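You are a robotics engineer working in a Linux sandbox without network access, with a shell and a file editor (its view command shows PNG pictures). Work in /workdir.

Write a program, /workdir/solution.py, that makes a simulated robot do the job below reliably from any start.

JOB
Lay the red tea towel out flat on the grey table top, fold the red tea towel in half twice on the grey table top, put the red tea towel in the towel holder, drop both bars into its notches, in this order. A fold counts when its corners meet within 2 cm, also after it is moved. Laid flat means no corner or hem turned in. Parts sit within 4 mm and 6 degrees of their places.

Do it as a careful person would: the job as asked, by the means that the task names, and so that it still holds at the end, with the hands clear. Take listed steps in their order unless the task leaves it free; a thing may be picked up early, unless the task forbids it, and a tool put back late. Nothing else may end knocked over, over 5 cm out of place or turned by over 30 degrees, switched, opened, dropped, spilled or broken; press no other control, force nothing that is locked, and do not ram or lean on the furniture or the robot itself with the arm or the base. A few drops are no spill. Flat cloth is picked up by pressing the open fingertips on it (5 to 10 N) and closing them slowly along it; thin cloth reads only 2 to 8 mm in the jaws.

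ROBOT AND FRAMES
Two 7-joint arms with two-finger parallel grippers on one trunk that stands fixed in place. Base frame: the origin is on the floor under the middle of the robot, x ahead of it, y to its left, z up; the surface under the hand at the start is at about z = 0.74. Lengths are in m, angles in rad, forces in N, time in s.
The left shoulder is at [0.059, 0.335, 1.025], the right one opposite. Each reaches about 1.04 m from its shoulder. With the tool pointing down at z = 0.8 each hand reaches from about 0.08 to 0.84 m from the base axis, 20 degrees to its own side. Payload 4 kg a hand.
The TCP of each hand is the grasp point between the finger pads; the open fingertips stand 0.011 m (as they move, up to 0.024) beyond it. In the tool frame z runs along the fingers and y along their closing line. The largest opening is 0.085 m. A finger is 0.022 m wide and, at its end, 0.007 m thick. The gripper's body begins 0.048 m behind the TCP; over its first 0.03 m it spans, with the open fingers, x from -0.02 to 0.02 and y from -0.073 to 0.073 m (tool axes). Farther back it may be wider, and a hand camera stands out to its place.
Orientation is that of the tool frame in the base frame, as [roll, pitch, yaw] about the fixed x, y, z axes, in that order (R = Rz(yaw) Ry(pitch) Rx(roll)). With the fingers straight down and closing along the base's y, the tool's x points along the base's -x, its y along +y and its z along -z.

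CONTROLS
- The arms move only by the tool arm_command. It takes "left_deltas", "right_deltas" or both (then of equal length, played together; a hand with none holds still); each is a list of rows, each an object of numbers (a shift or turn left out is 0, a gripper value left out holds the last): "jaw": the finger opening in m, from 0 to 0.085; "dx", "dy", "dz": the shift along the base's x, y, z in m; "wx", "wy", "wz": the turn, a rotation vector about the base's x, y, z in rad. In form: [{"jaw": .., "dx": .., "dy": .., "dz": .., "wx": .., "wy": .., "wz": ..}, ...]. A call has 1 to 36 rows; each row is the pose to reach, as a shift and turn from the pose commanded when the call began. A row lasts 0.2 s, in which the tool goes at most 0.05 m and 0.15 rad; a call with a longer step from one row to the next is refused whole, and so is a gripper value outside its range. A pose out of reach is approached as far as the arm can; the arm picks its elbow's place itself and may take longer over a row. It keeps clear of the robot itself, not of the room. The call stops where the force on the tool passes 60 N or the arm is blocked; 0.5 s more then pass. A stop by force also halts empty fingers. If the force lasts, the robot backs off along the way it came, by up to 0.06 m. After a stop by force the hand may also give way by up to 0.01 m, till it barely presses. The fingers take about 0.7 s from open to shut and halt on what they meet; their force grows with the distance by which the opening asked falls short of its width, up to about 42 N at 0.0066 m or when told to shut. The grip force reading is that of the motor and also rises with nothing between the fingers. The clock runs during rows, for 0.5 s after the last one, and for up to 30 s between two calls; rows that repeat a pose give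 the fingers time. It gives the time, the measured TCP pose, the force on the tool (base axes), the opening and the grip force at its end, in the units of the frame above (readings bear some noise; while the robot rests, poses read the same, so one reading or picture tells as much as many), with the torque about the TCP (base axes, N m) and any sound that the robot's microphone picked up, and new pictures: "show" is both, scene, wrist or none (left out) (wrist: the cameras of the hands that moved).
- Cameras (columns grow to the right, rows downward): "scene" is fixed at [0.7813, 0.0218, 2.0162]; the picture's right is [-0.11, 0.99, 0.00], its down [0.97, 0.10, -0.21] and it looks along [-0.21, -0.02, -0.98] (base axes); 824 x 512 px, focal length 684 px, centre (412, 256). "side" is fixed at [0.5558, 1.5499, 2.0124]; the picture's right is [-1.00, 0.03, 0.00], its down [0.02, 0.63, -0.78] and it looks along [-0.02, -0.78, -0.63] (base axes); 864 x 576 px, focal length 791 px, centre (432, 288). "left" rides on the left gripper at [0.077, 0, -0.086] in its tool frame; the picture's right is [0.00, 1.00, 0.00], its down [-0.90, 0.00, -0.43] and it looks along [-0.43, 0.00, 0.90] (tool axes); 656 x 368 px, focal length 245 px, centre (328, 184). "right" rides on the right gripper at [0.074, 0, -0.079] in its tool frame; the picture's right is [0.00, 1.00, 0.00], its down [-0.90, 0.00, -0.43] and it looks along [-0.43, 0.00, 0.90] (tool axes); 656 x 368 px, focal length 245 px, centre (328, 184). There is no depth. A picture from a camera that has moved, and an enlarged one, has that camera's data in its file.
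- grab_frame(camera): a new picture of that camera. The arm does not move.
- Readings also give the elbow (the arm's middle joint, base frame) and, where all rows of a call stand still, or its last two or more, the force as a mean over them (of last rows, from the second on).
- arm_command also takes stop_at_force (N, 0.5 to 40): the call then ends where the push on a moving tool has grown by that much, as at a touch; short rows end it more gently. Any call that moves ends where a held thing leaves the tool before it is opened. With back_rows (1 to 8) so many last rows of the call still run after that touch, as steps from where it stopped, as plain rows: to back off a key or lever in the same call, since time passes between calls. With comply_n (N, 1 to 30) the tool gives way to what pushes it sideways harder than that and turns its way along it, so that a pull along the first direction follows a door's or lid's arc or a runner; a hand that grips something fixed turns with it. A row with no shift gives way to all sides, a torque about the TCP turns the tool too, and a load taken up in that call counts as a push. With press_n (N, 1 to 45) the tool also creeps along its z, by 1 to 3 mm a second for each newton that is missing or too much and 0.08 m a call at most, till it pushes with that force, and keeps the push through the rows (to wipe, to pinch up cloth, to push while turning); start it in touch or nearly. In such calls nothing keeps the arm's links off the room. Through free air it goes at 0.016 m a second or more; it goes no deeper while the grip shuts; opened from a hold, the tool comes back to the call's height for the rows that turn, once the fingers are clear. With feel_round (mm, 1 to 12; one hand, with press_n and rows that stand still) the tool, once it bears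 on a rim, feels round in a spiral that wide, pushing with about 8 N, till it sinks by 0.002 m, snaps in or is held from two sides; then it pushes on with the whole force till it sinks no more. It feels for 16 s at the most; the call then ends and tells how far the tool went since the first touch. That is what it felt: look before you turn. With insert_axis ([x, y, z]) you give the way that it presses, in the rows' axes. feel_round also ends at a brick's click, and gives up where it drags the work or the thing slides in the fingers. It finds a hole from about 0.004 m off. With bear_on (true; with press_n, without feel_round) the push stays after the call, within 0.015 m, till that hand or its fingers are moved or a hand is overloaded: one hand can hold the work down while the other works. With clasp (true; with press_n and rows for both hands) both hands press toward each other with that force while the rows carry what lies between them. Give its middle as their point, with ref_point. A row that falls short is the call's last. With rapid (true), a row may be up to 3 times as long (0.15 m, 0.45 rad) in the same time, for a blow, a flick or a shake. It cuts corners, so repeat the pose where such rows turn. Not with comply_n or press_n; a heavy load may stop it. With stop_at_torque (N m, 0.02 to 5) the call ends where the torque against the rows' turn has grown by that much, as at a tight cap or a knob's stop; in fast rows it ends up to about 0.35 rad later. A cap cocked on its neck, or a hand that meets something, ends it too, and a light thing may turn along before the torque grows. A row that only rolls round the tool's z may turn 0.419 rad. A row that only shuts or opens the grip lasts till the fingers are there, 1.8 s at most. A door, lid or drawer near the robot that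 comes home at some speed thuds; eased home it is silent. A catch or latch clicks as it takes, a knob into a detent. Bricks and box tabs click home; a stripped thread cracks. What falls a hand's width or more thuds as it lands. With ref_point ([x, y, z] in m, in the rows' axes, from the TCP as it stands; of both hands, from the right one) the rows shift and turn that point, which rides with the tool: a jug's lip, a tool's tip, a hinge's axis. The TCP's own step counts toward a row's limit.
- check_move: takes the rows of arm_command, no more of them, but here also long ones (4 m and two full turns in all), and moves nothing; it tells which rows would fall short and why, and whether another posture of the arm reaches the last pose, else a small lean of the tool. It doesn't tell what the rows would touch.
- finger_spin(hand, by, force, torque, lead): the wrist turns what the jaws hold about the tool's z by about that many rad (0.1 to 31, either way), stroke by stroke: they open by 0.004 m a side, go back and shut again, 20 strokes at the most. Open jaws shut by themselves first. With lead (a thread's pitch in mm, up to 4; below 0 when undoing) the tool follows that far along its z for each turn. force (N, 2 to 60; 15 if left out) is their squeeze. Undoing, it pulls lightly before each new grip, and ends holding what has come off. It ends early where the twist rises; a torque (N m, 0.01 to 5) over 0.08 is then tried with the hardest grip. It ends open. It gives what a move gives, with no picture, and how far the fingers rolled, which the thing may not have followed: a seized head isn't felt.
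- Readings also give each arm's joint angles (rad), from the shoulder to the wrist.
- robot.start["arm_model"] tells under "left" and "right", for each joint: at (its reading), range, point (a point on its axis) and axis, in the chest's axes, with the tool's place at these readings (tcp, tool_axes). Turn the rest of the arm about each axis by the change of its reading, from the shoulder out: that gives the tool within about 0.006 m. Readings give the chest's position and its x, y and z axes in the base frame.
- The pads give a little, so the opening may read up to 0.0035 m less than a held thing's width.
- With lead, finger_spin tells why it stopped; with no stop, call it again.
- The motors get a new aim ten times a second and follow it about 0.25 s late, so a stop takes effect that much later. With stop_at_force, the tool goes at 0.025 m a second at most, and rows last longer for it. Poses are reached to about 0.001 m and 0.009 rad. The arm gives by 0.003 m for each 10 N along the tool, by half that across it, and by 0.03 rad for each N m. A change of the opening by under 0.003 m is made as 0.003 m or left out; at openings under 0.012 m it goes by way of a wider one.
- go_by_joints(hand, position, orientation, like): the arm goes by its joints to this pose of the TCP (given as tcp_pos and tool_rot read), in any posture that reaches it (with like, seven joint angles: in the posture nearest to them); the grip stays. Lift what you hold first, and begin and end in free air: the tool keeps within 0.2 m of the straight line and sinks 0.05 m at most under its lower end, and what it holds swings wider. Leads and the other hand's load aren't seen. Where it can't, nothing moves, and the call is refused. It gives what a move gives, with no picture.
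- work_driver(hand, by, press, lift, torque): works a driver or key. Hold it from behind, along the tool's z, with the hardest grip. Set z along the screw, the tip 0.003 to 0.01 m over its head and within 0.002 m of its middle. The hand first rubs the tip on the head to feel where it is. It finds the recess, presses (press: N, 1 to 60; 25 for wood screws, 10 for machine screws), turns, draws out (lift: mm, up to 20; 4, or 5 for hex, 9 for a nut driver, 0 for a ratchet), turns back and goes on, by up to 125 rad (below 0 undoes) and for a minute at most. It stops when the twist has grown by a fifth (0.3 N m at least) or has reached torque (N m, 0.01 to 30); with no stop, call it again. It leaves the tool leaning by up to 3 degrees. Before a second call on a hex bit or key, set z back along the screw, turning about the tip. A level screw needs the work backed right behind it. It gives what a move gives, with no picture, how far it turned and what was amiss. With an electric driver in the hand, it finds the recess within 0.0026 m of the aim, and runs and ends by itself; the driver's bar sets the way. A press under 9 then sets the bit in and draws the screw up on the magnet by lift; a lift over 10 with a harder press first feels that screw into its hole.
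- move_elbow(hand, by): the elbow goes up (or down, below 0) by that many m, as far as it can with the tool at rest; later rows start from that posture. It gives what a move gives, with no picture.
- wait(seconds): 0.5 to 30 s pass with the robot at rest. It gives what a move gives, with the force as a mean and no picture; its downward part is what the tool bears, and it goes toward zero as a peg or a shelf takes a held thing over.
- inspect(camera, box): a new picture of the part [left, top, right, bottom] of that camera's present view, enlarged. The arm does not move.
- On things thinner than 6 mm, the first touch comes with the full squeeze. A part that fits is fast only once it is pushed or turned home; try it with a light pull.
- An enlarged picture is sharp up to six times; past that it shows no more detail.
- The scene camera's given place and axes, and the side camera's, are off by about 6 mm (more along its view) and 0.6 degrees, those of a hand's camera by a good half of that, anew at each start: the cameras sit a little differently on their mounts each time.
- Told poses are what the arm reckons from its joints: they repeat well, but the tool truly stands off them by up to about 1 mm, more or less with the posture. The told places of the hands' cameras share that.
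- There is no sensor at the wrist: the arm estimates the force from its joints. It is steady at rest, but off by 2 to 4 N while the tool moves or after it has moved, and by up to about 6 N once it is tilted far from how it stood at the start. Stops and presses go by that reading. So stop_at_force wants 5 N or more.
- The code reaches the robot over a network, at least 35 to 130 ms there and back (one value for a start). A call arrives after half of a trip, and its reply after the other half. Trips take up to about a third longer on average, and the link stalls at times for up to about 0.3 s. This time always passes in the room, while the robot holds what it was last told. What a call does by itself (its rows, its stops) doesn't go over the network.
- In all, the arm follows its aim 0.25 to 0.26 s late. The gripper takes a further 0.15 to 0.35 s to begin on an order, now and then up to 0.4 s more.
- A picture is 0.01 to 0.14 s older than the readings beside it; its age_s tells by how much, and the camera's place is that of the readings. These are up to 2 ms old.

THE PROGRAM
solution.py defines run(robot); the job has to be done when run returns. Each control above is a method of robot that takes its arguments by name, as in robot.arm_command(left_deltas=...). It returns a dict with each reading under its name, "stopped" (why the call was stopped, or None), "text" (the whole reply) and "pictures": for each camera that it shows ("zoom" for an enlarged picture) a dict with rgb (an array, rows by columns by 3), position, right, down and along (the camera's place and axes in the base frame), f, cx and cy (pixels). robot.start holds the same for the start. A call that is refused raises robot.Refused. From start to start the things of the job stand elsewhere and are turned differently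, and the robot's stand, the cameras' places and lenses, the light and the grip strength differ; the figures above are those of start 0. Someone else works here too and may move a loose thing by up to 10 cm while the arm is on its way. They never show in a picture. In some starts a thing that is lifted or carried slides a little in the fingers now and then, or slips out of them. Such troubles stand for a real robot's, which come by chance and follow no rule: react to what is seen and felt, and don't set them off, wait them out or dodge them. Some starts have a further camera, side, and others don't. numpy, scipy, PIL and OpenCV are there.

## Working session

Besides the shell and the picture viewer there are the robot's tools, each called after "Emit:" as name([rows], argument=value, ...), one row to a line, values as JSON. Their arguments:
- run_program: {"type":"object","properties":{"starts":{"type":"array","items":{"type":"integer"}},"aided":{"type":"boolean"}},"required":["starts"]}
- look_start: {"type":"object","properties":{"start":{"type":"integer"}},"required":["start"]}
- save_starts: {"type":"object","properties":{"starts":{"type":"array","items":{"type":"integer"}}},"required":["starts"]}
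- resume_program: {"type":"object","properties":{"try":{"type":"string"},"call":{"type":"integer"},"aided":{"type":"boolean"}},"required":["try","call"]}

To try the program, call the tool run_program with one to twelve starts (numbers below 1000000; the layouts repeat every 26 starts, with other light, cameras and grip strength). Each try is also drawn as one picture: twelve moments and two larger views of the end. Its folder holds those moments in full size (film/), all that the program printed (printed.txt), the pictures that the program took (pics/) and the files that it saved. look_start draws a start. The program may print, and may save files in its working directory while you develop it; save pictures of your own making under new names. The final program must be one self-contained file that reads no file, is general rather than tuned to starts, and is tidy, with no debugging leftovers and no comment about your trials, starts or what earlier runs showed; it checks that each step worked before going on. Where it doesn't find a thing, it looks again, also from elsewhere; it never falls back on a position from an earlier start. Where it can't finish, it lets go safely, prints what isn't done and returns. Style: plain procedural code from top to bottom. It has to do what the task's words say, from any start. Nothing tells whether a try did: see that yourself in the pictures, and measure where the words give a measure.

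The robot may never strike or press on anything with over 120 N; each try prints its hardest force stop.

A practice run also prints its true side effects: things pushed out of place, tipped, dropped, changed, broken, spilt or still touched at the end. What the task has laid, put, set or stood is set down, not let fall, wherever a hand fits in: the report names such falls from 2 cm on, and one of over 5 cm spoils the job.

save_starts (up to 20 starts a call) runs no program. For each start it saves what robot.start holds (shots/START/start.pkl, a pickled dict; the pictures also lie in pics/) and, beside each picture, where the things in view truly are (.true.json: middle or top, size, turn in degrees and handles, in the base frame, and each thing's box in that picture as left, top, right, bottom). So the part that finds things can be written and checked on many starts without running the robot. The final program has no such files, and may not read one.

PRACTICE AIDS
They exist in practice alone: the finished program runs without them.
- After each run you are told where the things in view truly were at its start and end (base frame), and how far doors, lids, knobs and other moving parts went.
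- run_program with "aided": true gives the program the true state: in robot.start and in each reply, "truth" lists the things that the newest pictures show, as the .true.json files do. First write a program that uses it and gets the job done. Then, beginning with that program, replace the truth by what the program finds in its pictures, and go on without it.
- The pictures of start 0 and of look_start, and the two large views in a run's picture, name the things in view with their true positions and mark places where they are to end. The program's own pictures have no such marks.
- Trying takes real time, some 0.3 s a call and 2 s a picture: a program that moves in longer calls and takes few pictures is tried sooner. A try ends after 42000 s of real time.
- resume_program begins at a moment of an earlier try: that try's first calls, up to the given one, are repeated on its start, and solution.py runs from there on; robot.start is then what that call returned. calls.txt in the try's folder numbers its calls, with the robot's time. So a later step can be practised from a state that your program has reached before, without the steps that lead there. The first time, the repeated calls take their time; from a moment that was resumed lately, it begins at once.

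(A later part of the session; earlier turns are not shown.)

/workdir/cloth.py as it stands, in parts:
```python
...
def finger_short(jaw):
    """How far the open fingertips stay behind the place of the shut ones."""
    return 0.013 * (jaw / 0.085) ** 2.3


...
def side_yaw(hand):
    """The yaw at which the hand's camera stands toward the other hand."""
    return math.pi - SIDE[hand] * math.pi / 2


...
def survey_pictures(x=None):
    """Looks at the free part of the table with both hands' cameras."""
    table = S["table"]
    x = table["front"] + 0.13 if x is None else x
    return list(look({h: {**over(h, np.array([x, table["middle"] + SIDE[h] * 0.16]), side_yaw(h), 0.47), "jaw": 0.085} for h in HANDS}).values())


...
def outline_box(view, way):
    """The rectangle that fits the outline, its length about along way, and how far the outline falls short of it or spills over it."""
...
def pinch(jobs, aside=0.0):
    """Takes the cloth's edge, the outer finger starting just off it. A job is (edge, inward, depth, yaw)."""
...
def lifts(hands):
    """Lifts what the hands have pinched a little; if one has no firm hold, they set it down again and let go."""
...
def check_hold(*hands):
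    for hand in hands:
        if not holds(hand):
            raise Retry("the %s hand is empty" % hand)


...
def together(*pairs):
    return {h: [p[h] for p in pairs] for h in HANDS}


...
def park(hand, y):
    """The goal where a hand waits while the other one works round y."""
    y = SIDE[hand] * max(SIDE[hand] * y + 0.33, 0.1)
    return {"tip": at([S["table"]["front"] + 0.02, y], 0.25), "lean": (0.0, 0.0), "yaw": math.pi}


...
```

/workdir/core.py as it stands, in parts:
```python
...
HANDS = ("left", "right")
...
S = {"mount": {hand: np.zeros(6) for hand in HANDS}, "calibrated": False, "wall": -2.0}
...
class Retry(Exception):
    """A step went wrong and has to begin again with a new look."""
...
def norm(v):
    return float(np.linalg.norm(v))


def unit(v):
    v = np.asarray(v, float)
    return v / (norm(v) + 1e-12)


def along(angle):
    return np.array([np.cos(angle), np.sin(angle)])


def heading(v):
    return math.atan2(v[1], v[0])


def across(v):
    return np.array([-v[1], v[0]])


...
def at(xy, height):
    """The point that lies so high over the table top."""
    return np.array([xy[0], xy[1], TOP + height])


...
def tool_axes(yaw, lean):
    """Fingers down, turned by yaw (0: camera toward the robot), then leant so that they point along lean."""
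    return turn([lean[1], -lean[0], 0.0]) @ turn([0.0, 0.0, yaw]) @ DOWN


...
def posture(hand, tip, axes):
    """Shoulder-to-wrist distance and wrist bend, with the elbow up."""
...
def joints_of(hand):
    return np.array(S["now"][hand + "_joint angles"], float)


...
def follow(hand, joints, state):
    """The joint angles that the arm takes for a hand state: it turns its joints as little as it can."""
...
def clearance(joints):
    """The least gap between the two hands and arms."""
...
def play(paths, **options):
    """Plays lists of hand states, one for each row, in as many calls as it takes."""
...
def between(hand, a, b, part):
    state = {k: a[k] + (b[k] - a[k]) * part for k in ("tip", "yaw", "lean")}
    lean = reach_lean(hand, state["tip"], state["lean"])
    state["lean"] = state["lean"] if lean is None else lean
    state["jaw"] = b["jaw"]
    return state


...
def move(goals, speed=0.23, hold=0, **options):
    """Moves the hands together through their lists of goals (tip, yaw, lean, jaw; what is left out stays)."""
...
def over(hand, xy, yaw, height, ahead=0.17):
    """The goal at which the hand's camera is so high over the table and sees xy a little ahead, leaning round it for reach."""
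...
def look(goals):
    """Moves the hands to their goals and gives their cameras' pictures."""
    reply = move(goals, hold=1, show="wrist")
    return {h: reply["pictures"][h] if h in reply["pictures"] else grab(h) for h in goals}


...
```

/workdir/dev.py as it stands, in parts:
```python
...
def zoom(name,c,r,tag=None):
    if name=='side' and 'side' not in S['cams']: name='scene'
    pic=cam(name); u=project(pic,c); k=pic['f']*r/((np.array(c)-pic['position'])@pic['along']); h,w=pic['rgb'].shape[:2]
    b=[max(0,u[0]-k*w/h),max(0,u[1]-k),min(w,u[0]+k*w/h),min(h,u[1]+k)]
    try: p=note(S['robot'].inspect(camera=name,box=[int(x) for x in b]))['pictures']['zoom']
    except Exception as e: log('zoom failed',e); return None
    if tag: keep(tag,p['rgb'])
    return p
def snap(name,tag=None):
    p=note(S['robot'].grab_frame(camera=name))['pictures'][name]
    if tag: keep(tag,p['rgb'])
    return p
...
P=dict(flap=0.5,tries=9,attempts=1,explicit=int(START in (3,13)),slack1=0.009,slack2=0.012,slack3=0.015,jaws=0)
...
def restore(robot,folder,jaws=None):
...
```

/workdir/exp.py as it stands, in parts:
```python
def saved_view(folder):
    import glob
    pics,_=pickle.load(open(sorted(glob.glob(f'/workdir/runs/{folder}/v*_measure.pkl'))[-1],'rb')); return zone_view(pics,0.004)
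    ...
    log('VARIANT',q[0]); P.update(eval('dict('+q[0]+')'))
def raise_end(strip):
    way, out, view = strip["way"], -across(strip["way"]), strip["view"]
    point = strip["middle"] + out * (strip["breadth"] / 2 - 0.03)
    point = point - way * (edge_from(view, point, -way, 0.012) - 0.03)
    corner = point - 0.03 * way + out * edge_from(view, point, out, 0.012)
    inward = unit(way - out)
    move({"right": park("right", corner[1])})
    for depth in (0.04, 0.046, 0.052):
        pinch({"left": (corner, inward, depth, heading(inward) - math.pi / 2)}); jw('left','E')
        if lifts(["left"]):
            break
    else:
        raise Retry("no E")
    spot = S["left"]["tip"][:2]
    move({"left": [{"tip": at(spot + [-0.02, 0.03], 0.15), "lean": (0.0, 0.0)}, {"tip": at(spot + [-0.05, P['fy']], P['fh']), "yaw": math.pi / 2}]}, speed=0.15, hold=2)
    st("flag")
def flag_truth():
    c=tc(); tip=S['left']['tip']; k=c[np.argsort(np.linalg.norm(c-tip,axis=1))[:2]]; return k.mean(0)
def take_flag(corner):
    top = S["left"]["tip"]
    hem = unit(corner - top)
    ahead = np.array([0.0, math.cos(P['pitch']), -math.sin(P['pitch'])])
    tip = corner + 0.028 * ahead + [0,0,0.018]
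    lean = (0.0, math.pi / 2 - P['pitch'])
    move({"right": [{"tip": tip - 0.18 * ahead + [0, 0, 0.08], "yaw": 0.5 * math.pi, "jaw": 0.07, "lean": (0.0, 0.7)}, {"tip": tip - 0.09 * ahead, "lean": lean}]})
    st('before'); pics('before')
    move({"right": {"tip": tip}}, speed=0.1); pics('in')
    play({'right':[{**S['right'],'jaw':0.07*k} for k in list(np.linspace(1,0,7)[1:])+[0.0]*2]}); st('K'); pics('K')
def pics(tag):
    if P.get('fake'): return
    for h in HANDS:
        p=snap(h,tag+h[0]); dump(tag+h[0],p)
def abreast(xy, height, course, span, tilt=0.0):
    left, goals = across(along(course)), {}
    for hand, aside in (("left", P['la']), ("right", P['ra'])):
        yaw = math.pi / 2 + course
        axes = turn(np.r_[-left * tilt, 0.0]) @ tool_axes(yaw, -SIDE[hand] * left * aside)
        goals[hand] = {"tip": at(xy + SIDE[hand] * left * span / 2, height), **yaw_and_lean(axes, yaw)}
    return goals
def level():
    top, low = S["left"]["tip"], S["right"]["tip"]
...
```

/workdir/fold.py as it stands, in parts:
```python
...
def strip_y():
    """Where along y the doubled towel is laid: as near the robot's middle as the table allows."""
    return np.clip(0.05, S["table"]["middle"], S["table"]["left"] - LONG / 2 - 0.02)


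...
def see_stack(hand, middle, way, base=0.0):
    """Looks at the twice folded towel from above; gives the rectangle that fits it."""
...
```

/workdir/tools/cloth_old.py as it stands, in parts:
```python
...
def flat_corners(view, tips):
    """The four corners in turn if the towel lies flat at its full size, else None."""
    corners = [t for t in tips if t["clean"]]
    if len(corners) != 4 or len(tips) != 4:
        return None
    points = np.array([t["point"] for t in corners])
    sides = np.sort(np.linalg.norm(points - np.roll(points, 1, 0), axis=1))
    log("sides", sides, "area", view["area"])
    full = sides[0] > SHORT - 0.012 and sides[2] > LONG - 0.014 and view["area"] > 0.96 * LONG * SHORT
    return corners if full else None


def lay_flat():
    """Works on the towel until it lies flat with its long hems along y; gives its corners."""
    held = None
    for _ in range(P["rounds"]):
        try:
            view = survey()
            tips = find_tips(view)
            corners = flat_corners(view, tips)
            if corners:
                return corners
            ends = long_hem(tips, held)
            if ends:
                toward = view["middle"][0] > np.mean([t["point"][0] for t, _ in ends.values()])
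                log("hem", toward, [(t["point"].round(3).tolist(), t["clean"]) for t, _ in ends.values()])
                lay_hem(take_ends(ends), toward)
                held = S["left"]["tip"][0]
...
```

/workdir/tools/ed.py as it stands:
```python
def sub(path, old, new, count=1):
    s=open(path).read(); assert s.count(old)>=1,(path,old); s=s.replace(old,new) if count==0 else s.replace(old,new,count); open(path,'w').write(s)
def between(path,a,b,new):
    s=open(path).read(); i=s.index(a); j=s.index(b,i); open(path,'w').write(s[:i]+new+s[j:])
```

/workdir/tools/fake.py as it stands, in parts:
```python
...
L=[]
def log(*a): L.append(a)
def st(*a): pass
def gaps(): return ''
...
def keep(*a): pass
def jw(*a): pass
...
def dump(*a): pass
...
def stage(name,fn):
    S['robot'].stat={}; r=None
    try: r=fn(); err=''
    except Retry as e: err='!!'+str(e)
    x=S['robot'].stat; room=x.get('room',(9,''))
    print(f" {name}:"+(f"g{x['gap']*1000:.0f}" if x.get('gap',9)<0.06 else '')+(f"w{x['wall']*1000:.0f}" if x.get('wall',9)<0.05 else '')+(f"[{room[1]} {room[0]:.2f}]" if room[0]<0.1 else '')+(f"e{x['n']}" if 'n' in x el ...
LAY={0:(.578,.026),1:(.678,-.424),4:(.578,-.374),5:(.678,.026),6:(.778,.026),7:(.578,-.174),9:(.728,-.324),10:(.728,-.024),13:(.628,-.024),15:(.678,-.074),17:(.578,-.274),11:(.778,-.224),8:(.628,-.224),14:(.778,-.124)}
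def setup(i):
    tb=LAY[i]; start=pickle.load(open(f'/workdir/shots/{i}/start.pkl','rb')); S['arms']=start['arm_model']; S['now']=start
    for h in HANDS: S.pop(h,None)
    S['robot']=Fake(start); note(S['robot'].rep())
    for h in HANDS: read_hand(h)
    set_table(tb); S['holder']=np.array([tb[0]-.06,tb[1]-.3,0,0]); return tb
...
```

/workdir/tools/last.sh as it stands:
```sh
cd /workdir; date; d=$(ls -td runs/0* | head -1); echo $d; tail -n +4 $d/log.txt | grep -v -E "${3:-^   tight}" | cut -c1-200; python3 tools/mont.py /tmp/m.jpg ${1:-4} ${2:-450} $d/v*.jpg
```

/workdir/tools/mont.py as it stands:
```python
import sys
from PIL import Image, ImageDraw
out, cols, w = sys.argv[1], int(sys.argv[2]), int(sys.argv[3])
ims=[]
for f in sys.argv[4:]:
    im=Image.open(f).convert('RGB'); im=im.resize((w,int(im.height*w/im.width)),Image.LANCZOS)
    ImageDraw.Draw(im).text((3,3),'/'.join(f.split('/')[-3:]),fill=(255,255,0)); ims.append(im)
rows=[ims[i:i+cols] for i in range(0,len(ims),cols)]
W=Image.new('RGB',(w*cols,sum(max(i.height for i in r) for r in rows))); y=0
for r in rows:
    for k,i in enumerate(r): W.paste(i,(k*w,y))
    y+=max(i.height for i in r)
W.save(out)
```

View /tmp/m.jpg

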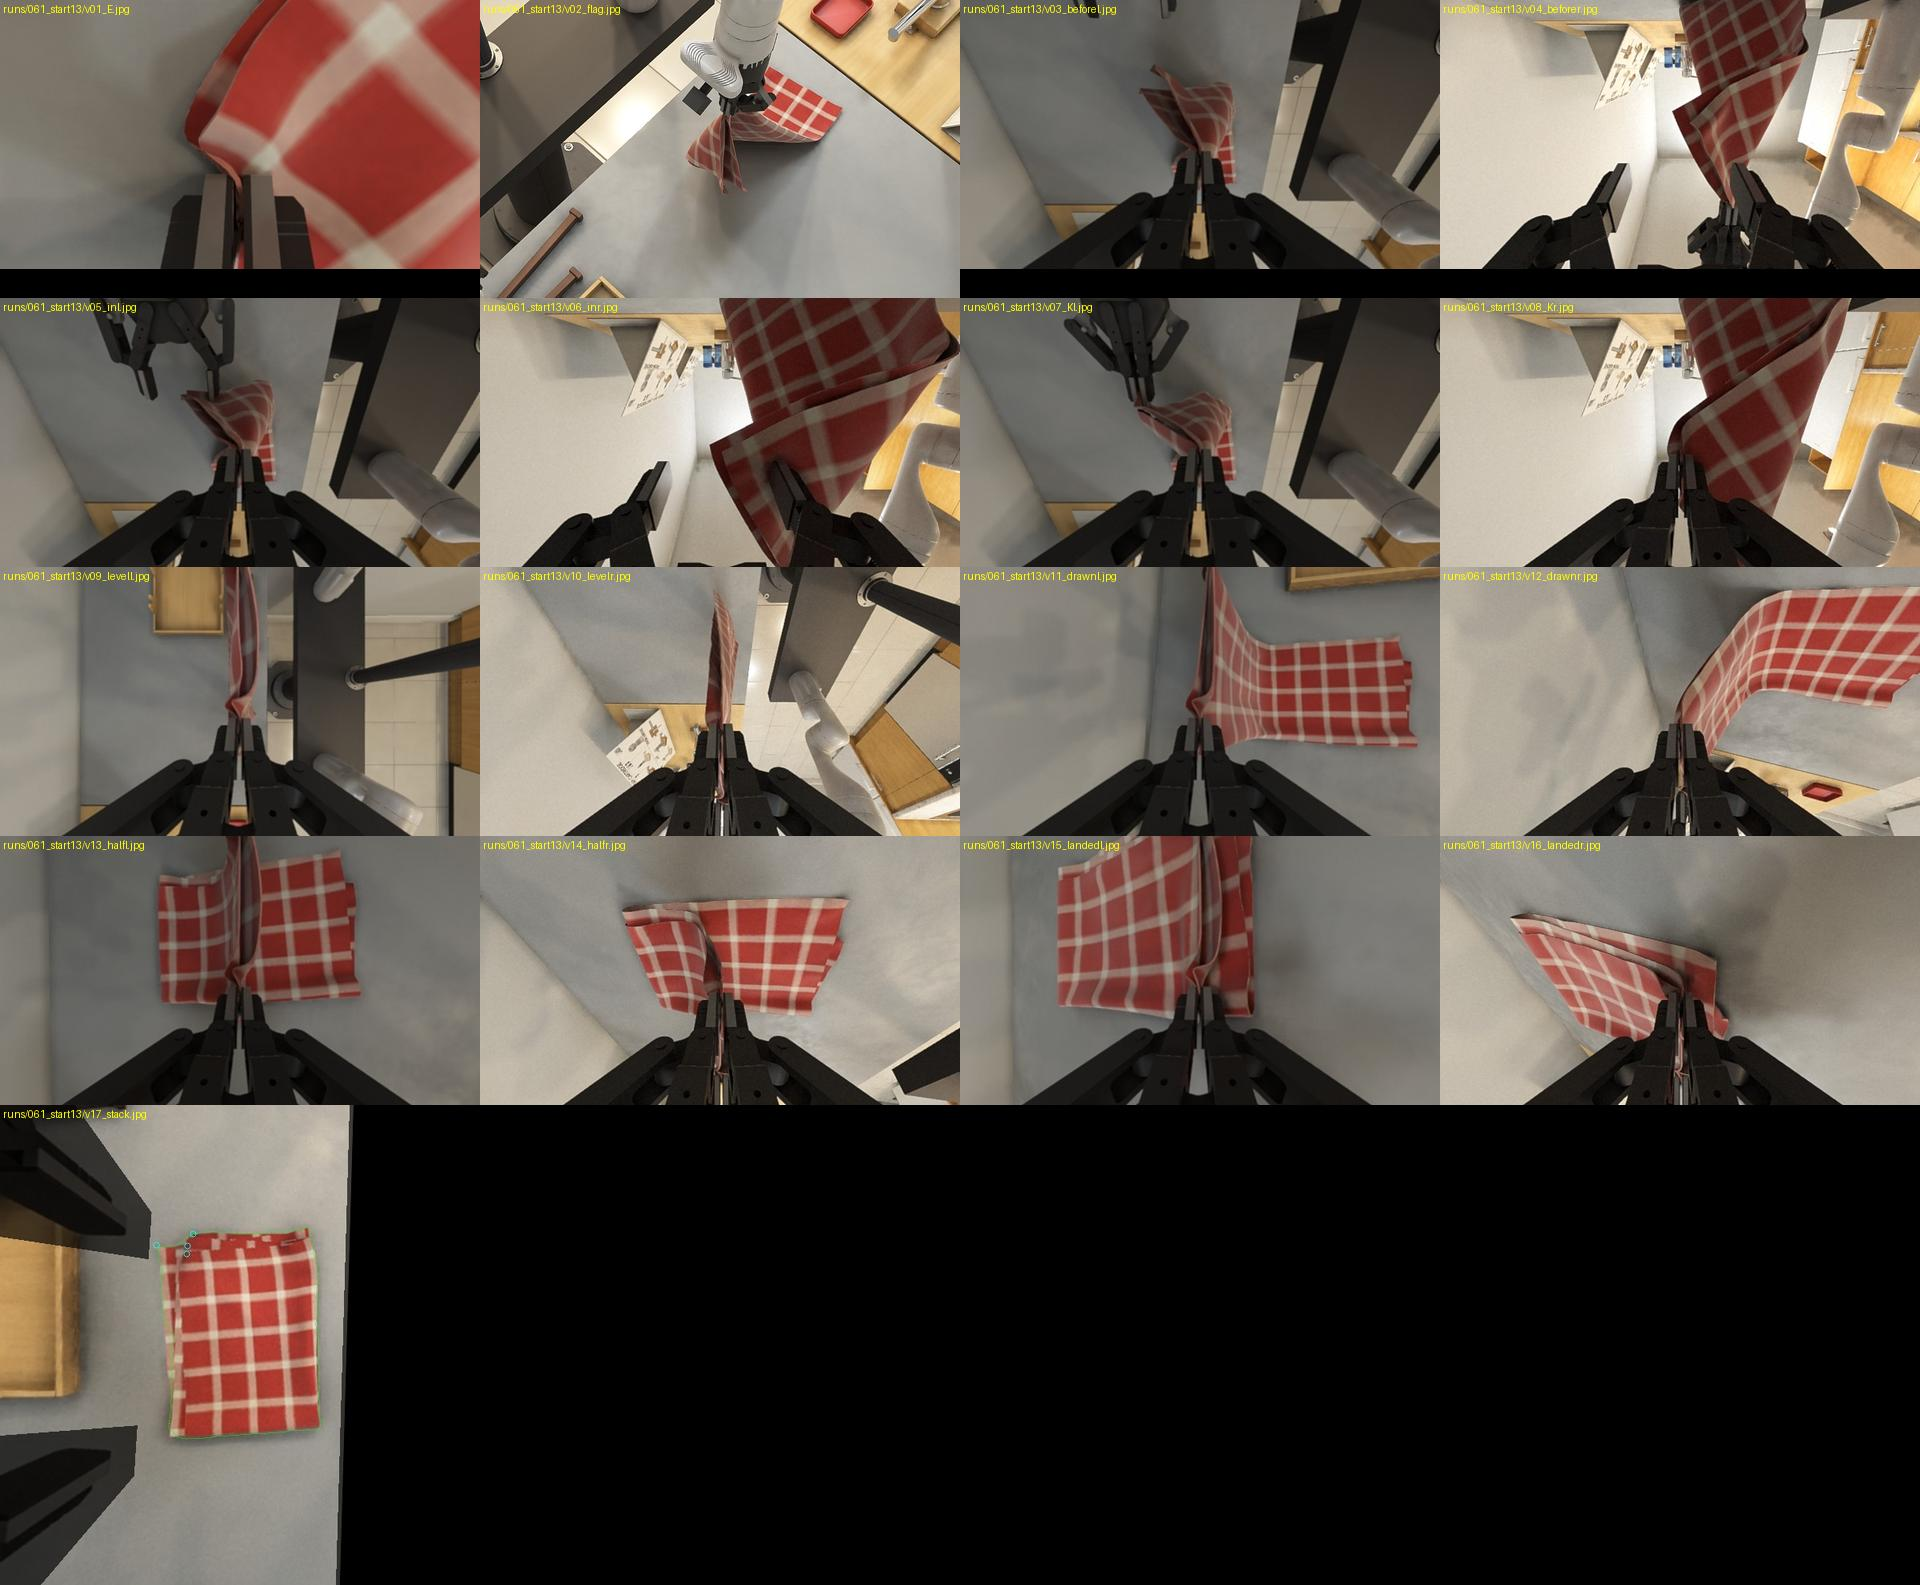

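```bash
cd /workdir
python3 - <<'E'
s=open('/workdir/exp.py').read()
s=s[:s.index('def raise_end')]
s+='''def raise_end(strip):
    way, out, view = strip["way"], -across(strip["way"]), strip["view"]
    point = strip["middle"] + out * (strip["breadth"] / 2 - 0.03)
    point = point - way * (edge_from(view, point, -way, 0.012) - 0.03)
    corner = point - 0.03 * way + out * edge_from(view, point, out, 0.012)
    inward = unit(way - out)
    move({"right": park("right", corner[1])})
    for depth in (0.04, 0.046, 0.052):
        pinch({"left": (corner, inward, depth, heading(inward) + math.pi / 2)}); jw('left','E')
        if lifts(["left"]):
            break
    else:
        raise Retry("no E")
    spot = S["left"]["tip"][:2]
    move({"left": [{"tip": at(spot + [-0.01, 0.025], 0.14), "lean": (0.0, 0.0)}, {"tip": at(spot + [P['fx'], P['fy']], P['fh']), "yaw": P['fyaw']}]}, speed=0.15, hold=2)
    st("flag")
def flag_truth():
    c=tc(); tip=S['left']['tip']; k=c[np.argsort(np.linalg.norm(c-tip,axis=1))[:2]]; return k.mean(0)
def see_flag():
    top = S["left"]["tip"]
    for x in (-0.07, 0.07):
        p=look({"right": {"tip": top + [x, -0.19, -0.03], "yaw": 1.5 * math.pi, "lean": (0.0, 0.6), "jaw": 0.085}})["right"]
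        if not P.get('fake'): keep('flag',p['rgb']); dump('flag',p)
def take_flag(corner):
    top = S["left"]["tip"]
    hem = unit(corner - top)
    course = np.clip(heading(-hem), 1.2, 1.9); log('course',heading(-hem),norm(corner-top),hem)
    ahead = np.r_[along(course) * math.cos(P['pitch']), -math.sin(P['pitch'])]
    inward = unit(ahead - hem * (ahead @ hem))
    tip = corner + P['kdepth'] * inward - 0.016 * hem
    pose = {"yaw": course + math.pi, "lean": along(course) * (math.pi / 2 - P['pitch']), "jaw": 0.07}
    move({"right": {"tip": tip - 0.08 * ahead, **pose}})
    st('before'); pics('before')
    move({"right": {"tip": tip}}, speed=0.1); pics('in')
    play({'right':[{**S['right'],'jaw':0.07*k} for k in list(np.linspace(1,0,7)[1:])+[0.0]*2]}); st('K'); pics('K')
def pics(tag,hands=('right',)):
    if P.get('fake'): return
    for h in hands:
        p=snap(h,tag+h[0]); dump(tag+h[0],p)
def abreast(stations, span):
    """Goals for two close hands that carry a short edge through stations (xy, height, course, tilt), leant as reach and room need."""
    legs, joints, last = [], {h: joints_of(h) for h in HANDS}, np.r_[S["left"]["lean"], S["right"]["lean"]]
    for xy, height, course, tilt in stations:
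        left = across(along(course))
        wish = np.r_[tilt * along(course) - P['la'] * left, tilt * along(course) + P['ra'] * left]

        def goals(leans):
            return {h: {"tip": at(xy + SIDE[h] * left * span / 2, height), "yaw": course + 1.5 * math.pi, "lean": lean} for h, lean in zip(HANDS, leans.reshape(2, 2))}

        def cost(leans):
            leg = goals(leans)
            spans = np.array([posture(h, g["tip"], tool_axes(g["yaw"], g["lean"]))[0] for h, g in leg.items()])
            gap = clearance({h: follow(h, joints[h], leg[h]) for h in HANDS})
            return np.r_[leans - wish, 60 * np.maximum(0.0, np.r_[spans - 0.7, 0.29 - spans]), 100 * max(0.0, 0.026 - gap)]

        for leans in (last, None):
            joints = {h: follow(h, follow(h, joints[h], g), g) for h, g in goals(last).items()}
            last = optimize.least_squares(cost, last, diff_step=None, x_scale=1.0, max_nfev=20).x
        legs.append(goals(last)); log('leans',np.round(last,2).tolist())
    return legs
def level(strip):
    top, low = S["left"]["tip"], S["right"]["tip"]
    span = norm(top - low)
    xy = np.array([strip["middle"][0], top[1]])
    end = abreast([(xy, P['lh'], -math.pi / 2, 0.0)], span)[0]
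    legs = []
    for part in (0.25, 0.5, 0.75, 1.0):
        middle = (top + low) / 2 * (1 - part) + part * at(xy, P['lh'])
        way = unit(unit(top - low) * (1 - part) + part * np.array([1.0, 0, 0]))
        legs.append({h: {"tip": middle + SIDE[h] * way * span / 2, **{k: S[h][k] * (1 - part) + part * end[h][k] for k in ("yaw", "lean")}} for h in HANDS})
    move(together(*legs), speed=0.15, hold=2); st("level"); log('span',span,gaps()); pics('level',HANDS)
    check_hold(*HANDS)
    return span, xy
def drag(span, xy):
    y = min(xy[1] - 0.02, max(S["table"]["right"] + 0.28, P['yend']) - P['behind'])
    move(together(*abreast([(np.array([xy[0], v]), P['lh'], -math.pi / 2, 0.0) for v in np.linspace(xy[1], y, 4)[1:]], span)), speed=0.12); st("drawn"); log(gaps()); pics('drawn',HANDS)
    check_hold(*HANDS)
    return np.array([xy[0], y])
def end_truth():
    c=tc(); return c[np.argsort(c[:,2])[:2]].mean(0)[:2]
def fold_back(hem_corner, span):
    hands=(S['left']['tip']+S['right']['tip'])[:2]/2
    course=-math.pi/2
    for _ in range(3):
        goal = hem_corner + across(along(course)) * (0.016 + span / 2)
        course = heading(hands - goal)
    log('goal',goal,course)
    legs=abreast([(goal + along(course) * d, z, course, tilt) for d,z,tilt in ((0.27,0.2,0.0),(0.2,0.18,0.0),(0.12,0.115,0.15),(0.06,0.055,0.35),(P['short'],P['low'],P['tilt']))],span)
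    move(together(*legs[:3]),speed=0.15); st('half'); pics('half',HANDS)
    move(together(*legs[3:]),speed=0.1); st('landed'); log(gaps()); pics('landed',HANDS)
    move({h: [{"jaw": 0.025}, {}, {}, {}, {"tip": S[h]["tip"] + np.r_[-0.03*along(course), 0.015]}, {"tip": at(S[h]["tip"][:2]-0.03*along(course), 0.12)}] for h in HANDS}); st('free'); log(gaps())
    move({"right":{"tip": at([S['right']['tip'][0],S['right']['tip'][1]-0.15],0.15),"lean":(0.,0.)},"left": {"tip":at(S['left']['tip'][:2]+[0,0.1],0.2)}})
    move({"left": park("left", goal[1] + 0.1)})
    return goal + along(course) * 0.125, along(course)
P.update(fx=-0.04,fy=0.09,fh=0.26,fyaw=math.pi,pitch=0.35,kdepth=0.028,la=0.25,ra=0.2,lh=0.21,yend=0.05,behind=0.35,short=0.022,low=0.016,tilt=0.55)
'''
open('/workdir/exp.py','w').write(s)
E
cat > tools/fake3.py <<'E'
import sys
argv=sys.argv; __name__='x'
exec(open('/workdir/tools/fake.py').read())
P['fake']=1
for kv in argv[1:]: P[kv.split('=')[0]]=float(kv.split('=')[1])
for i in LAY:
    tb=setup(i); T=S['table']; print(tb,end='')
    m=np.array([T['front']+SHORT/4,strip_y()]); survey_pictures(); look({h: over(h, m+[0,SIDE[h]*.2], side_yaw(h), 0.27, 0.2) for h in HANDS})
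    sp=dict(middle=m,way=along(math.pi/2),length=.494,breadth=.178,view=0)
    edge_from=lambda v,p,w,b:.247 if abs(w[1])>.5 else .03
    stage('E',lambda:raise_end(sp)); stage('see',see_flag)
    stage('K',lambda:take_flag(S['left']['tip']+np.r_[.08*along(P.get('az',-1.57)),-.13]))
    r=stage('lv',lambda:level(sp))
    if r:
        g=stage('drag',lambda:drag(*r))
        if g is not None: stage('fb',lambda:fold_back(g+[-.085,.35],r[0]))
    ls=[l[1] for l in L if l[0]=='leans']
    if ls: print('\n     ',ls[0],ls[min(3,len(ls)-1)],ls[-1],end='')
    if P.get('v'): [print('\n   ',l[1],l[2].round(2),l[3].round(2),round(l[4],2),end='') for l in L if 'strain' in l[0]]
    print([l for l in L if 'off' in l[0]][:2] or ''); L.clear()
E
time python3 tools/fake3.py v=1 | sed 's/np.float64//g' | cut -c1-220
```

```text
(0.578, 0.026) E: see: K:e1 lv:g22 drag:g25e4 fb:g25!!the arms would meet
      [-0.25, -0.0, 0.2, 0.0] [-0.1, -0.26, 0.27, 0.04] [-0.26, -0.55, 0.21, -0.53]
    right [-0.38  0.43 -0.89  0.6   0.31  1.35  0.72] [ 0.57  0.72 -0.49  1.52  0.34  1.84  2.47] 0.01
    right [-0.16  0.54 -0.13  1.65 -1.34  1.12  2.03] [ 0.09  0.85  0.1   1.96 -0.88  1.17  2.76] 0.04
    right [ 1.52  0.02  0.85  1.57 -0.29  0.73 -0.65] [ 1.58  0.53  1.08  2.15  0.12  1.07 -0.57] 0.11
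(0.678, -0.424) E:e2d6 see: K:e1 lv:g21 drag:g26 fb:g23
      [0.1, -0.48, 0.21, 0.05] [0.12, -0.51, 0.21, 0.02] [-0.26, -0.55, 0.21, -0.55]
    left [ 0.94  0.6   0.43  0.59 -1.01  0.73 -1.47] [ 1.22  1.38  0.81  1.49 -0.28  1.08  0.99] 0.82
    right [-1.1   0.92 -0.65  1.03 -0.34  1.62  2.06] [-0.93  1.19 -0.58  1.23 -0.18  1.64  2.25] 0.2
(0.578, -0.374) E:e1d5 see: K: lv:g25 drag:g26 fb:g25e1
      [0.02, -0.41, 0.25, 0.05] [0.06, -0.45, 0.24, 0.04] [-0.26, -0.55, 0.21, -0.55]
    left [ 0.81  0.53  0.33  0.56 -0.86  0.92 -1.51] [ 1.17  1.35  0.75  1.59 -0.21  1.03  1.02] 0.78
    right [ 0.13  0.48 -0.69  1.3   0.36  0.96 -1.41] [ 0.83  0.84 -0.45  1.83  0.64  1.48 -0.98] 0.51
(0.678, 0.026) E: see: K:e1 lv:g26 drag:g25e4 fb:g24!!the arms would meet
      [-0.26, -0.04, 0.23, 0.06] [-0.1, -0.26, 0.27, 0.04] [-0.26, -0.55, 0.21, -0.53]
    right [-0.5   0.57 -0.66  1.64 -1.08  0.79  1.85] [-0.21  0.98 -0.36  1.95 -0.64  0.99  2.6 ] -0.08
    right [ 1.51  0.02  0.83  1.63 -0.28  0.73 -0.66] [ 1.55  0.49  1.05  2.15  0.12  0.99 -0.57] 0.11
(0.778, 0.026) E: see:e1 K:e1 lv:!!the arms would meet
      [-0.13, -0.05, 0.2, 0.0] [-0.13, -0.05, 0.2, 0.0] [-0.13, -0.05, 0.2, 0.0]
    right [-0.35  0.33 -0.63  1.58 -0.36  0.96  0.18] [-0.16  0.52 -0.11  1.66 -0.01  1.24  1.57] 0.02
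    right [-0.33  0.75 -0.46  1.25 -1.05  1.02  1.78] [-0.07  1.01 -0.17  1.6  -0.66  1.19  2.4 ] -0.02
(0.578, -0.174) E:e1 see: K:e1d4 lv:g19 drag:g22 fb:g25
      [-0.18, -0.08, 0.23, -0.0] [0.06, -0.45, 0.24, 0.04] [-0.26, -0.55, 0.21, -0.55]
    left [ 0.39  0.38  0.24  0.57 -0.64  0.94 -1.42] [ 1.01  1.28  0.67  1.83 -0.11  1.44  1.34] 0.62
    right [-0.75  0.98 -0.61  1.83 -0.88  0.91  2.5 ] [-0.66  1.04 -0.56  1.89 -0.79  1.07  2.57] 0.05
(0.728, -0.324) E:e2d6 see: K: lv:g23 drag:g26 fb:g23
      [0.04, -0.39, 0.24, 0.09] [0.15, -0.49, 0.23, 0.04] [-0.26, -0.55, 0.21, -0.55]
    left [ 0.75  0.58  0.46  0.56 -0.94  0.99 -1.41] [ 1.11  1.35  0.84  1.54 -0.29  1.08  1.22] 0.74
(0.728, -0.024) E: see: K: lv:g17 drag:g21 fb:g19
      [-0.21, -0.02, 0.2, 0.0] [0.04, -0.4, 0.26, 0.06] [-0.26, -0.55, 0.21, -0.55]
(0.628, -0.024) E: see: K: lv:g21 drag:g25 fb:g14
      [-0.25, -0.0, 0.2, 0.0] [-0.04, -0.34, 0.26, 0.05] [-0.26, -0.55, 0.21, -0.55]
    right [-0.53  0.39 -1.29  0.71  0.37  1.52  0.71] [ 0.41  0.7  -0.7   1.51  0.45  1.84  2.26] 0.04
(0.678, -0.074) E: see: K:e1 lv:g21 drag:g25 fb:g11
      [-0.25, -0.0, 0.2, 0.0] [0.02, -0.41, 0.25, 0.05] [-0.26, -0.55, 0.21, -0.55]
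    right [-0.67  0.46 -1.3   0.87  0.41  1.61  0.75] [ 0.26  0.62 -0.76  1.39  0.45  1.78  2.44] 0.06
    right [-0.52  0.56 -0.33  1.61 -1.03  1.15  2.06] [-0.28  0.89 -0.14  1.89 -0.69  1.2   2.65] 0.03
(0.578, -0.274) E:e1d4 see: K: lv:g24 drag:g26 fb:g25
      [-0.1, -0.25, 0.27, 0.04] [0.06, -0.45, 0.24, 0.04] [-0.26, -0.55, 0.21, -0.55]
    left [ 0.67  0.44  0.36  0.56 -0.8   0.96 -1.47] [ 1.12  1.3   0.78  1.75 -0.19  1.27  1.2 ] 0.7
(0.778, -0.224) E:e2d6 see: K: lv:g24 drag:g26 fb:g23
      [0.02, -0.33, 0.29, 0.08] [0.26, -0.53, 0.21, 0.02] [-0.26, -0.55, 0.21, -0.55]
    left [ 0.55  0.61  0.51  0.57 -0.94  1.08 -1.3 ] [ 0.99  1.33  0.89  1.48 -0.33  1.18  1.45] 0.67
(0.628, -0.224) E:e1 see: K:e1 lv:g23 drag:g25 fb:g25
      [-0.15, -0.17, 0.27, 0.02] [0.06, -0.45, 0.24, 0.04] [-0.26, -0.55, 0.21, -0.55]
    left [ 0.58  0.41  0.38  0.57 -0.77  0.96 -1.43] [ 1.08  1.3   0.78  1.8  -0.19  1.37  1.31] 0.66
    right [-0.91  0.68 -0.65  1.49 -0.6   1.14  1.98] [-0.7   1.03 -0.53  1.74 -0.4   1.26  2.37] 0.06
(0.778, -0.124) E: see:e1 K: lv:g24 drag:g25 fb:g20
      [-0.03, -0.27, 0.31, 0.06] [0.26, -0.53, 0.21, 0.02] [-0.26, -0.55, 0.21, -0.55]
    right [-0.72  0.41 -0.72  1.45 -0.26  1.14  0.47] [-0.53  0.57 -0.18  1.61  0.03  1.31  1.76] 0.09
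real	0m22.832s
user	0m22.842s
sys	0m0.099s
```

```bash
cd /workdir; cat > solution.py <<'E'
for f in ('core','find','cloth','fold','bars','main','dev','exp'): exec(open(f'/workdir/{f}.py').read())
def run(robot):
    restore(robot,'030_start13'); P['jaws']=1
    try:
        box=outline_box(saved_view('030_start13'),[0,1.])
        raise_end(box); zoom('scene',S['left']['tip']-[0,0,0.15],0.22,'flag'); see_flag()
        take_flag(flag_truth())
        span,xy=level(box)
        drag(span,xy)
        middle,way=fold_back(end_truth(),span)
        see_stack('right',middle,way); st('stack')
    except (Trouble,Retry) as why: log('TROUBLE',why)
E
python3 tools/names.py core.py find.py cloth.py fold.py bars.py main.py dev.py exp.py solution.py
```

```text
unused: ['begin', 'drop_bars', 'find_holder', 'find_zone', 'jaws', 'jz', 'next_variant', 'on_plane', 'set_table', 'stow_towel', 'tryit']
```

Emit:
resume_program(try="030_start13", call=64, aided=true)

```text
start 13: the program ran to its end; ended at 240 s after 21 calls; force stops 0; side effects: red towel is still touched; picture: runs/062_start13/film.png
truly, at the start (base frame, m): red tea towel middle [0.476, 0.128, 0.765], its own corners [[0.43, 0.209, 0.746], [0.386, 0.098, 0.741], [0.46, 0.003, 0.782], [0.596, 0.232, 0.741]], 19% lying open; grey table top top [0.628, -0.024, 0.74], turned -90.0 degrees; towel holder top [0.568, -0.324, 0.748], turned -90.0 degrees; dark wooden bar middle [0.334, -0.237, 0.751], turned 6.0 degrees; dark wooden bar middle [0.403, -0.319, 0.751], turned -180.0 degrees; towel holder middle [0.568, -0.324, 0.77], turned -90.0 degrees
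truly, at the end (base frame, m): red tea towel middle [0.491, 0.174, 0.784], its own corners [[0.368, 0.366, 0.754], [0.374, 0.362, 0.751], [0.463, 0.052, 0.804], [0.465, 0.08, 0.822]], 34% lying open; grey table top top [0.628, -0.024, 0.74], turned -90.0 degrees; towel holder top [0.568, -0.324, 0.748], turned -90.0 degrees; dark wooden bar middle [0.334, -0.237, 0.751], turned 6.0 degrees; dark wooden bar middle [0.403, -0.319, 0.751], turned -180.0 degrees; towel holder middle [0.568, -0.324, 0.77], turned -90.0 degrees
```

```bash
cd /workdir; bash tools/last.sh 4 480 '^(leans|   tight)'
```

```text
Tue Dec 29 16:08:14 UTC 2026
runs/062_start13
box [0.456, 0.19] 90.0 0.4936 0.1783 0.0079 0.0062 [0.001, 0.008, 0.003, 0.004] [0.501, 0.19] free 1.0
   elbow left 0.414 -0.4436 -0.436 3.1 None
[shut] t=214.0 real=58 l:[0.525, -0.03, 0.743] y225 w=0.0024 F=[2.2, -1.2, 6.1] r:[0.39, -0.386, 0.991] y180 w=0.0852 F=[-2.4, 1.7, -1.1]
       [[0.37, 0.433, 0.754], [0.375, 0.428, 0.751], [0.38, -0.063, 0.741], [0.38, -0.058, 0.743]] 0.49 0.754 
[flag] t=218.4 real=96 l:[0.482, 0.062, 1.0] y180 w=0.0024 F=[-0.6, 0.8, -0.8] r:[0.39, -0.386, 0.991] y180 w=0.0852 F=[-2.3, 1.8, -0.9]
       [[0.368, 0.369, 0.754], [0.374, 0.364, 0.751], [0.44, 0.027, 0.848], [0.433, 0.052, 0.863]] 0.31 1.012 
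course 0.5192 0.1534 [-0.312, -0.179, -0.933]
   elbow right -0.358 0.5226 0.457 2.9 None
   winding right 6.8045 4.3416
[before] t=228.8 real=192 l:[0.482, 0.062, 1.0] y180 w=0.0024 F=[0.2, -0.8, 0.2] r:[0.421, -0.008, 0.891] y249 w=0.0699 F=[-2.7, -0.5, 1.1]
       [[0.368, 0.369, 0.754], [0.374, 0.364, 0.751], [0.438, 0.023, 0.849], [0.43, 0.048, 0.864]] 0.31 1.011 
   winding right 6.8255 4.3395
   winding right 6.825 4.3405
[K] t=234.3 real=258 l:[0.482, 0.062, 1.0] y180 w=0.0024 F=[-0.5, -0.7, 0.3] r:[0.449, 0.063, 0.863] y249 w=0.0 F=[-3.1, -0.8, 1.9]
       [[0.368, 0.369, 0.754], [0.374, 0.364, 0.751], [0.434, 0.078, 0.854], [0.444, 0.086, 0.86]] 0.29 1.012 
[level] t=239.5 real=341 l:[0.527, 0.062, 0.95] y180 w=0.0024 F=[0.4, 0.0, 0.5] r:[0.386, 0.062, 0.95] y180 w=0.0 F=[-0.7, -0.4, -0.3]
       [[0.368, 0.366, 0.754], [0.374, 0.362, 0.751], [0.461, 0.048, 0.805], [0.465, 0.08, 0.822]] 0.34 0.962 
span 0.1405 [0.008, 0.036, 0.31, 0.33, 0.335, 0.305]
TROUBLE the right hand is empty
```

View /tmp/m.jpg

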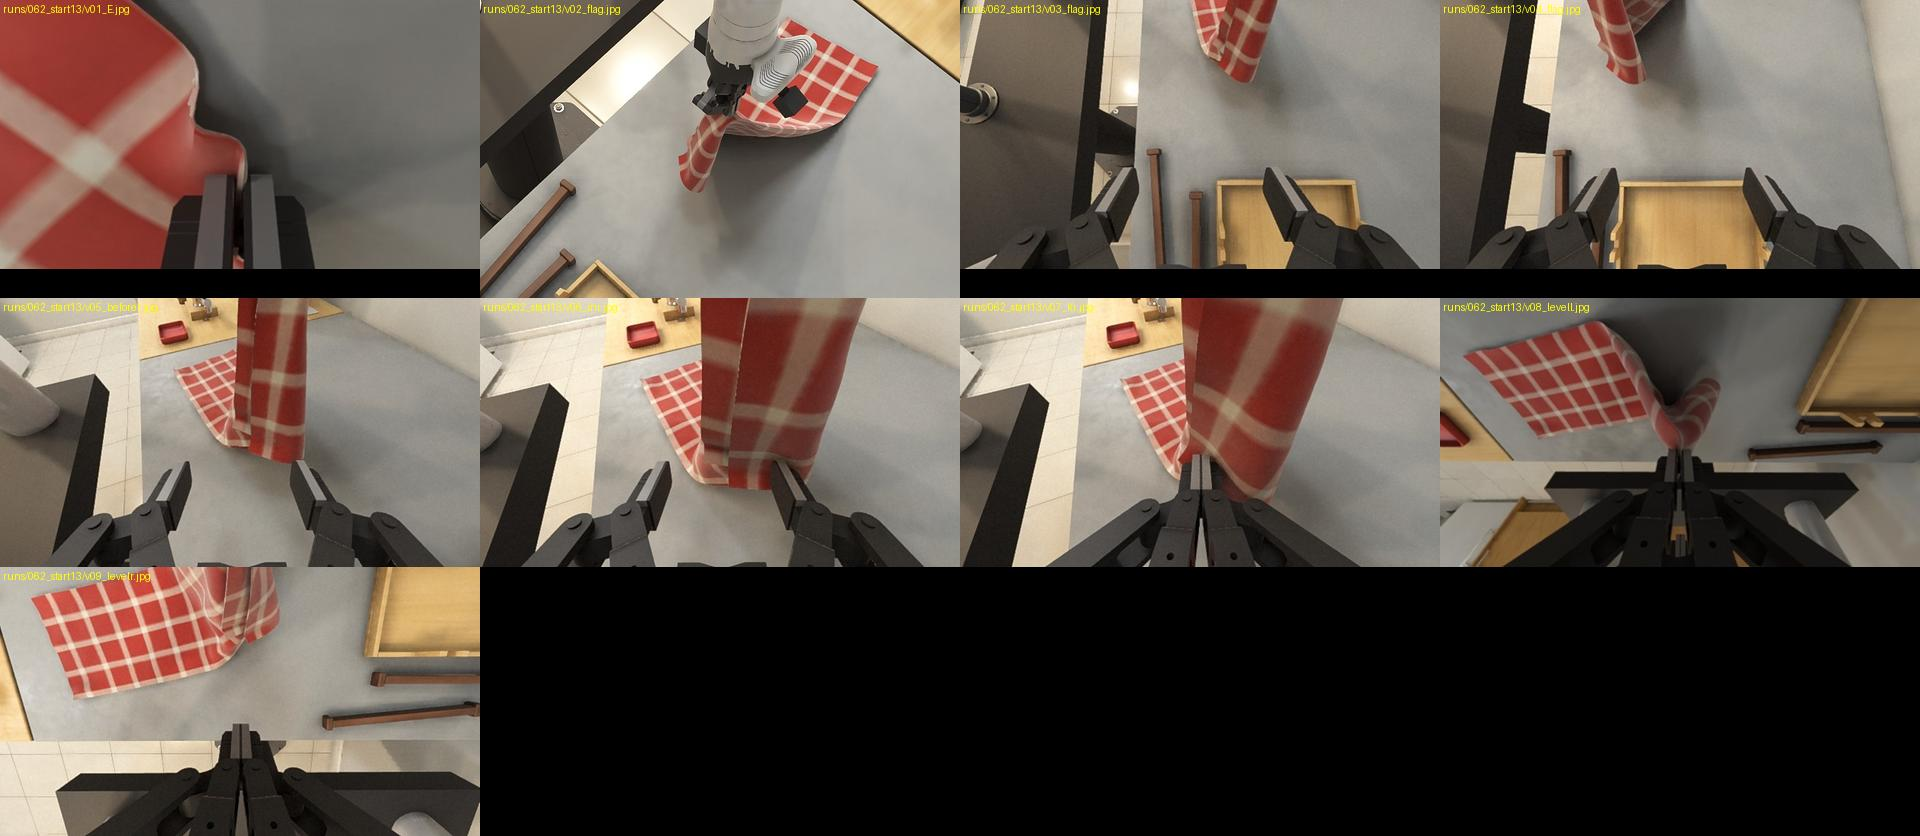

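```bash
cd /workdir
cp exp.py tools/exp_062.py
python3 - <<'E'
exec(open('/workdir/tools/ed.py').read())
s=open('/workdir/exp.py').read()
a=s.index('    spot = S["left"]["tip"][:2]\n'); b=s.index('def pics(')
s=s[:a]+'''    return corner
def scoop(xy, height, gap):
    """The goal at which the slanted right hand has the tip of its lower finger at that place."""
    a = P['slant']
    tip = at(xy, height) + np.array([0.0, math.cos(a), math.sin(a)]) * gap / 2 + np.array([0.0, math.sin(a), -math.cos(a)]) * finger_short(gap)
    return {"tip": tip, "yaw": math.pi, "lean": (0.0, a), "jaw": gap}
def plough(corner, breadth):
    g=P['pgap']
    tent = {"tip": at(corner + [-0.05, 0.06], P['tent']), "yaw": math.radians(205), "lean": (0.0, -0.35)}
    move({"left": tent, "right": {**scoop(corner + [-0.11, -0.1], 0.12, g), "lean": (0.0, 0.5)}}, speed=0.15)
    move({"right": scoop(corner + [-0.11, -0.03], 0.025, g)}, speed=0.15); st('tent'); pics('tent'); sz(corner,'tent')
    move({"right": [scoop(corner + [-0.11, -0.005], 0.011, g), scoop(corner + [-0.11, 0.03], 0.011, g), scoop(corner + [-0.11, P['deep']], 0.028, g)]}, speed=0.08); st('under'); pics('under'); sz(corner,'under')
    end = corner + [0.016 - breadth, P['deep']]
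    move({"right": scoop(end, 0.033, g), "left": {"tip": at(corner + [-0.026, 0.042], 0.04), "yaw": math.pi, "lean": (0.0, 0.0)}}, speed=0.06); st('slid'); pics('slid'); sz(corner,'slid')
    play({"right": [scoop(end, 0.033, g * k) for k in list(np.linspace(1, 0, 7)[1:]) + [0.0] * 2]}); st('K'); pics('K')
def sz(corner,tag):
    if not P.get('fake'): zoom('scene',at(corner+[-0.09,0.03],0.03),0.13,tag)
'''+s[b:]
a=s.index('def level('); b=s.index('def drag(')
s=s[:a]+'''def level(strip):
    top, low = S["left"]["tip"], S["right"]["tip"]
    span, xy = norm(top - low), (top + low)[:2] / 2
    move(together(*abreast([(xy + [0, dy], z, -math.pi / 2, tilt) for dy, z, tilt in ((0.02, 0.1, -0.4), (0.06, P['lh'], 0.0))], span)), speed=0.12, hold=1)
    st("level"); log('span',span,gaps()); pics('level',HANDS)
    check_hold(*HANDS)
    return span, xy + [0, 0.06]
'''+s[b:]
s+="P.update(slant=0.9,pgap=0.035,tent=0.11,deep=0.048)\n"
open('/workdir/exp.py','w').write(s)
between('/workdir/tools/fake3.py',"    stage('E'","    r=stage('lv'","""    c=stage('E',lambda:raise_end(sp)); stage('K',lambda:plough(c,.178))
""")
sub('/workdir/solution.py','''        raise_end(box); zoom('scene',S['left']['tip']-[0,0,0.15],0.22,'flag'); see_flag()
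        take_flag(flag_truth())
''','''        plough(raise_end(box),box['breadth'])
''')
E
sed -n 8,16p tools/fake3.py; python3 tools/fake3.py | sed 's/np.float64//g' | grep -v '^   ' | cut -c1-220; python3 tools/names.py core.py find.py cloth.py fold.py bars.py main.py dev.py exp.py solution.py
```

```text
    m=np.array([T['front']+SHORT/4,strip_y()]); survey_pictures(); look({h: over(h, m+[0,SIDE[h]*.2], side_yaw(h), 0.27, 0.2) for h in HANDS})
    sp=dict(middle=m,way=along(math.pi/2),length=.494,breadth=.178,view=0)
    edge_from=lambda v,p,w,b:.247 if abs(w[1])>.5 else .03
    c=stage('E',lambda:raise_end(sp)); stage('K',lambda:plough(c,.178))
    r=stage('lv',lambda:level(sp))
    if r:
        g=stage('drag',lambda:drag(*r))
        if g is not None: stage('fb',lambda:fold_back(g+[-.085,.35],r[0]))
    ls=[l[1] for l in L if l[0]=='leans']
(0.578, 0.026) E: K:g14 lv:g23 drag:g25 fb:g25!!the arms would meet
(0.678, -0.424) E:e2d6 K:g25 lv:g26 drag:g26 fb:g23e1
(0.578, -0.374) E:e1d5 K:g20 lv:g26 drag:g26 fb:g25e1
(0.678, 0.026) E: K:g14e1 lv:g19 drag:g24[r5 0.08]e4 fb:g25!!the arms would meet
(0.778, 0.026) E: K:g14e1 lv:g25 drag:g25 fb:g23!!the arms would meet
(0.578, -0.174) E:e1 K:g14 lv:g22 drag:g25 fb:g25
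(0.728, -0.324) E:e2d6 K:g17 lv:g23 drag:g26 fb:g23
(0.728, -0.024) E: K:g14 lv:g24 drag:g25 fb:g20e1
(0.628, -0.024) E: K:g14 lv:g23 drag:g25[r5 0.01]e6 fb:g12[r5 0.04]e1
(0.678, -0.074) E: K:g14 lv:g19 drag:g25 fb:g15
(0.578, -0.274) E:e1d4 K:g15 lv:g23 drag:g26 fb:g25
(0.778, -0.224) E:e2d6 K:g14 lv:g23 drag:g26 fb:g23
(0.628, -0.224) E:e1 K:g14 lv:g22 drag:g26 fb:g25
(0.778, -0.124) E: K:g14e1 lv:g25 drag:g25 fb:g23
unused: ['begin', 'drop_bars', 'find_holder', 'find_zone', 'jaws', 'jz', 'next_variant', 'on_plane', 'set_table', 'stow_towel', 'tryit']
```

```bash
cd /workdir; python3 - <<'E'
exec(open('/workdir/tools/ed.py').read())
sub('exp.py','''            spans = np.array([posture(h, g["tip"], tool_axes(g["yaw"], g["lean"]))[0] for h, g in leg.items()])
''','''            spans, bends = np.transpose([posture(h, g["tip"], tool_axes(g["yaw"], g["lean"])) for h, g in leg.items()])
''')
sub('exp.py','''100 * max(0.0, 0.026 - gap)]''','''3 * np.maximum(0.0, 0.5 - bends), 100 * max(0.0, 0.026 - gap)]''')
E
python3 tools/fake3.py v=1| sed 's/np.float64//g' | grep -A5 -E '^.0.(628, -0.024|678, 0.026)' | cut -c1-220
```

```text
(0.678, 0.026) E: K:g14e1 lv:g25 drag:g25 fb:g22!!the arms would meet
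      [-0.26, 0.34, 0.15, 0.65] [-0.2, -0.12, 0.26, 0.01] [-0.25, -0.38, 0.22, -0.36]
    right [-0.44  0.56 -0.68  2.05 -1.09  0.37  0.51] [-0.17  1.03 -0.35  2.09 -0.76  0.62  1.1 ] -0.06
(0.778, 0.026) E: K:g14e1 lv:g22 drag:g25 fb:g23!!the arms would meet
      [-0.1, 0.13, 0.17, 0.61] [-0.03, -0.3, 0.31, 0.07] [-0.25, -0.55, 0.28, -0.42]
    right [-0.37  0.71 -0.63  1.72 -0.71  0.55  0.28] [-0.18  1.08 -0.39  1.75 -0.52  0.75  0.66] -0.04
--
(0.628, -0.024) E: K:g14 lv:g23 drag:g25 fb:g12
      [-0.19, 0.29, 0.21, 0.62] [-0.15, -0.2, 0.28, 0.03] [-0.27, -0.55, 0.22, -0.55]
    right [-0.53  0.39 -1.29  0.71  0.37  1.52  0.71] [ 0.41  0.7  -0.7   1.51  0.45  1.84  2.26] 0.04
(0.678, -0.074) E: K:g14 lv:g21 drag:g25 fb:g13
      [-0.15, 0.17, 0.19, 0.58] [-0.1, -0.28, 0.28, 0.05] [-0.27, -0.55, 0.22, -0.55]
    right [-0.67  0.46 -1.3   0.87  0.41  1.61  0.75] [ 0.26  0.62 -0.76  1.39  0.45  1.78  2.44] 0.06
```

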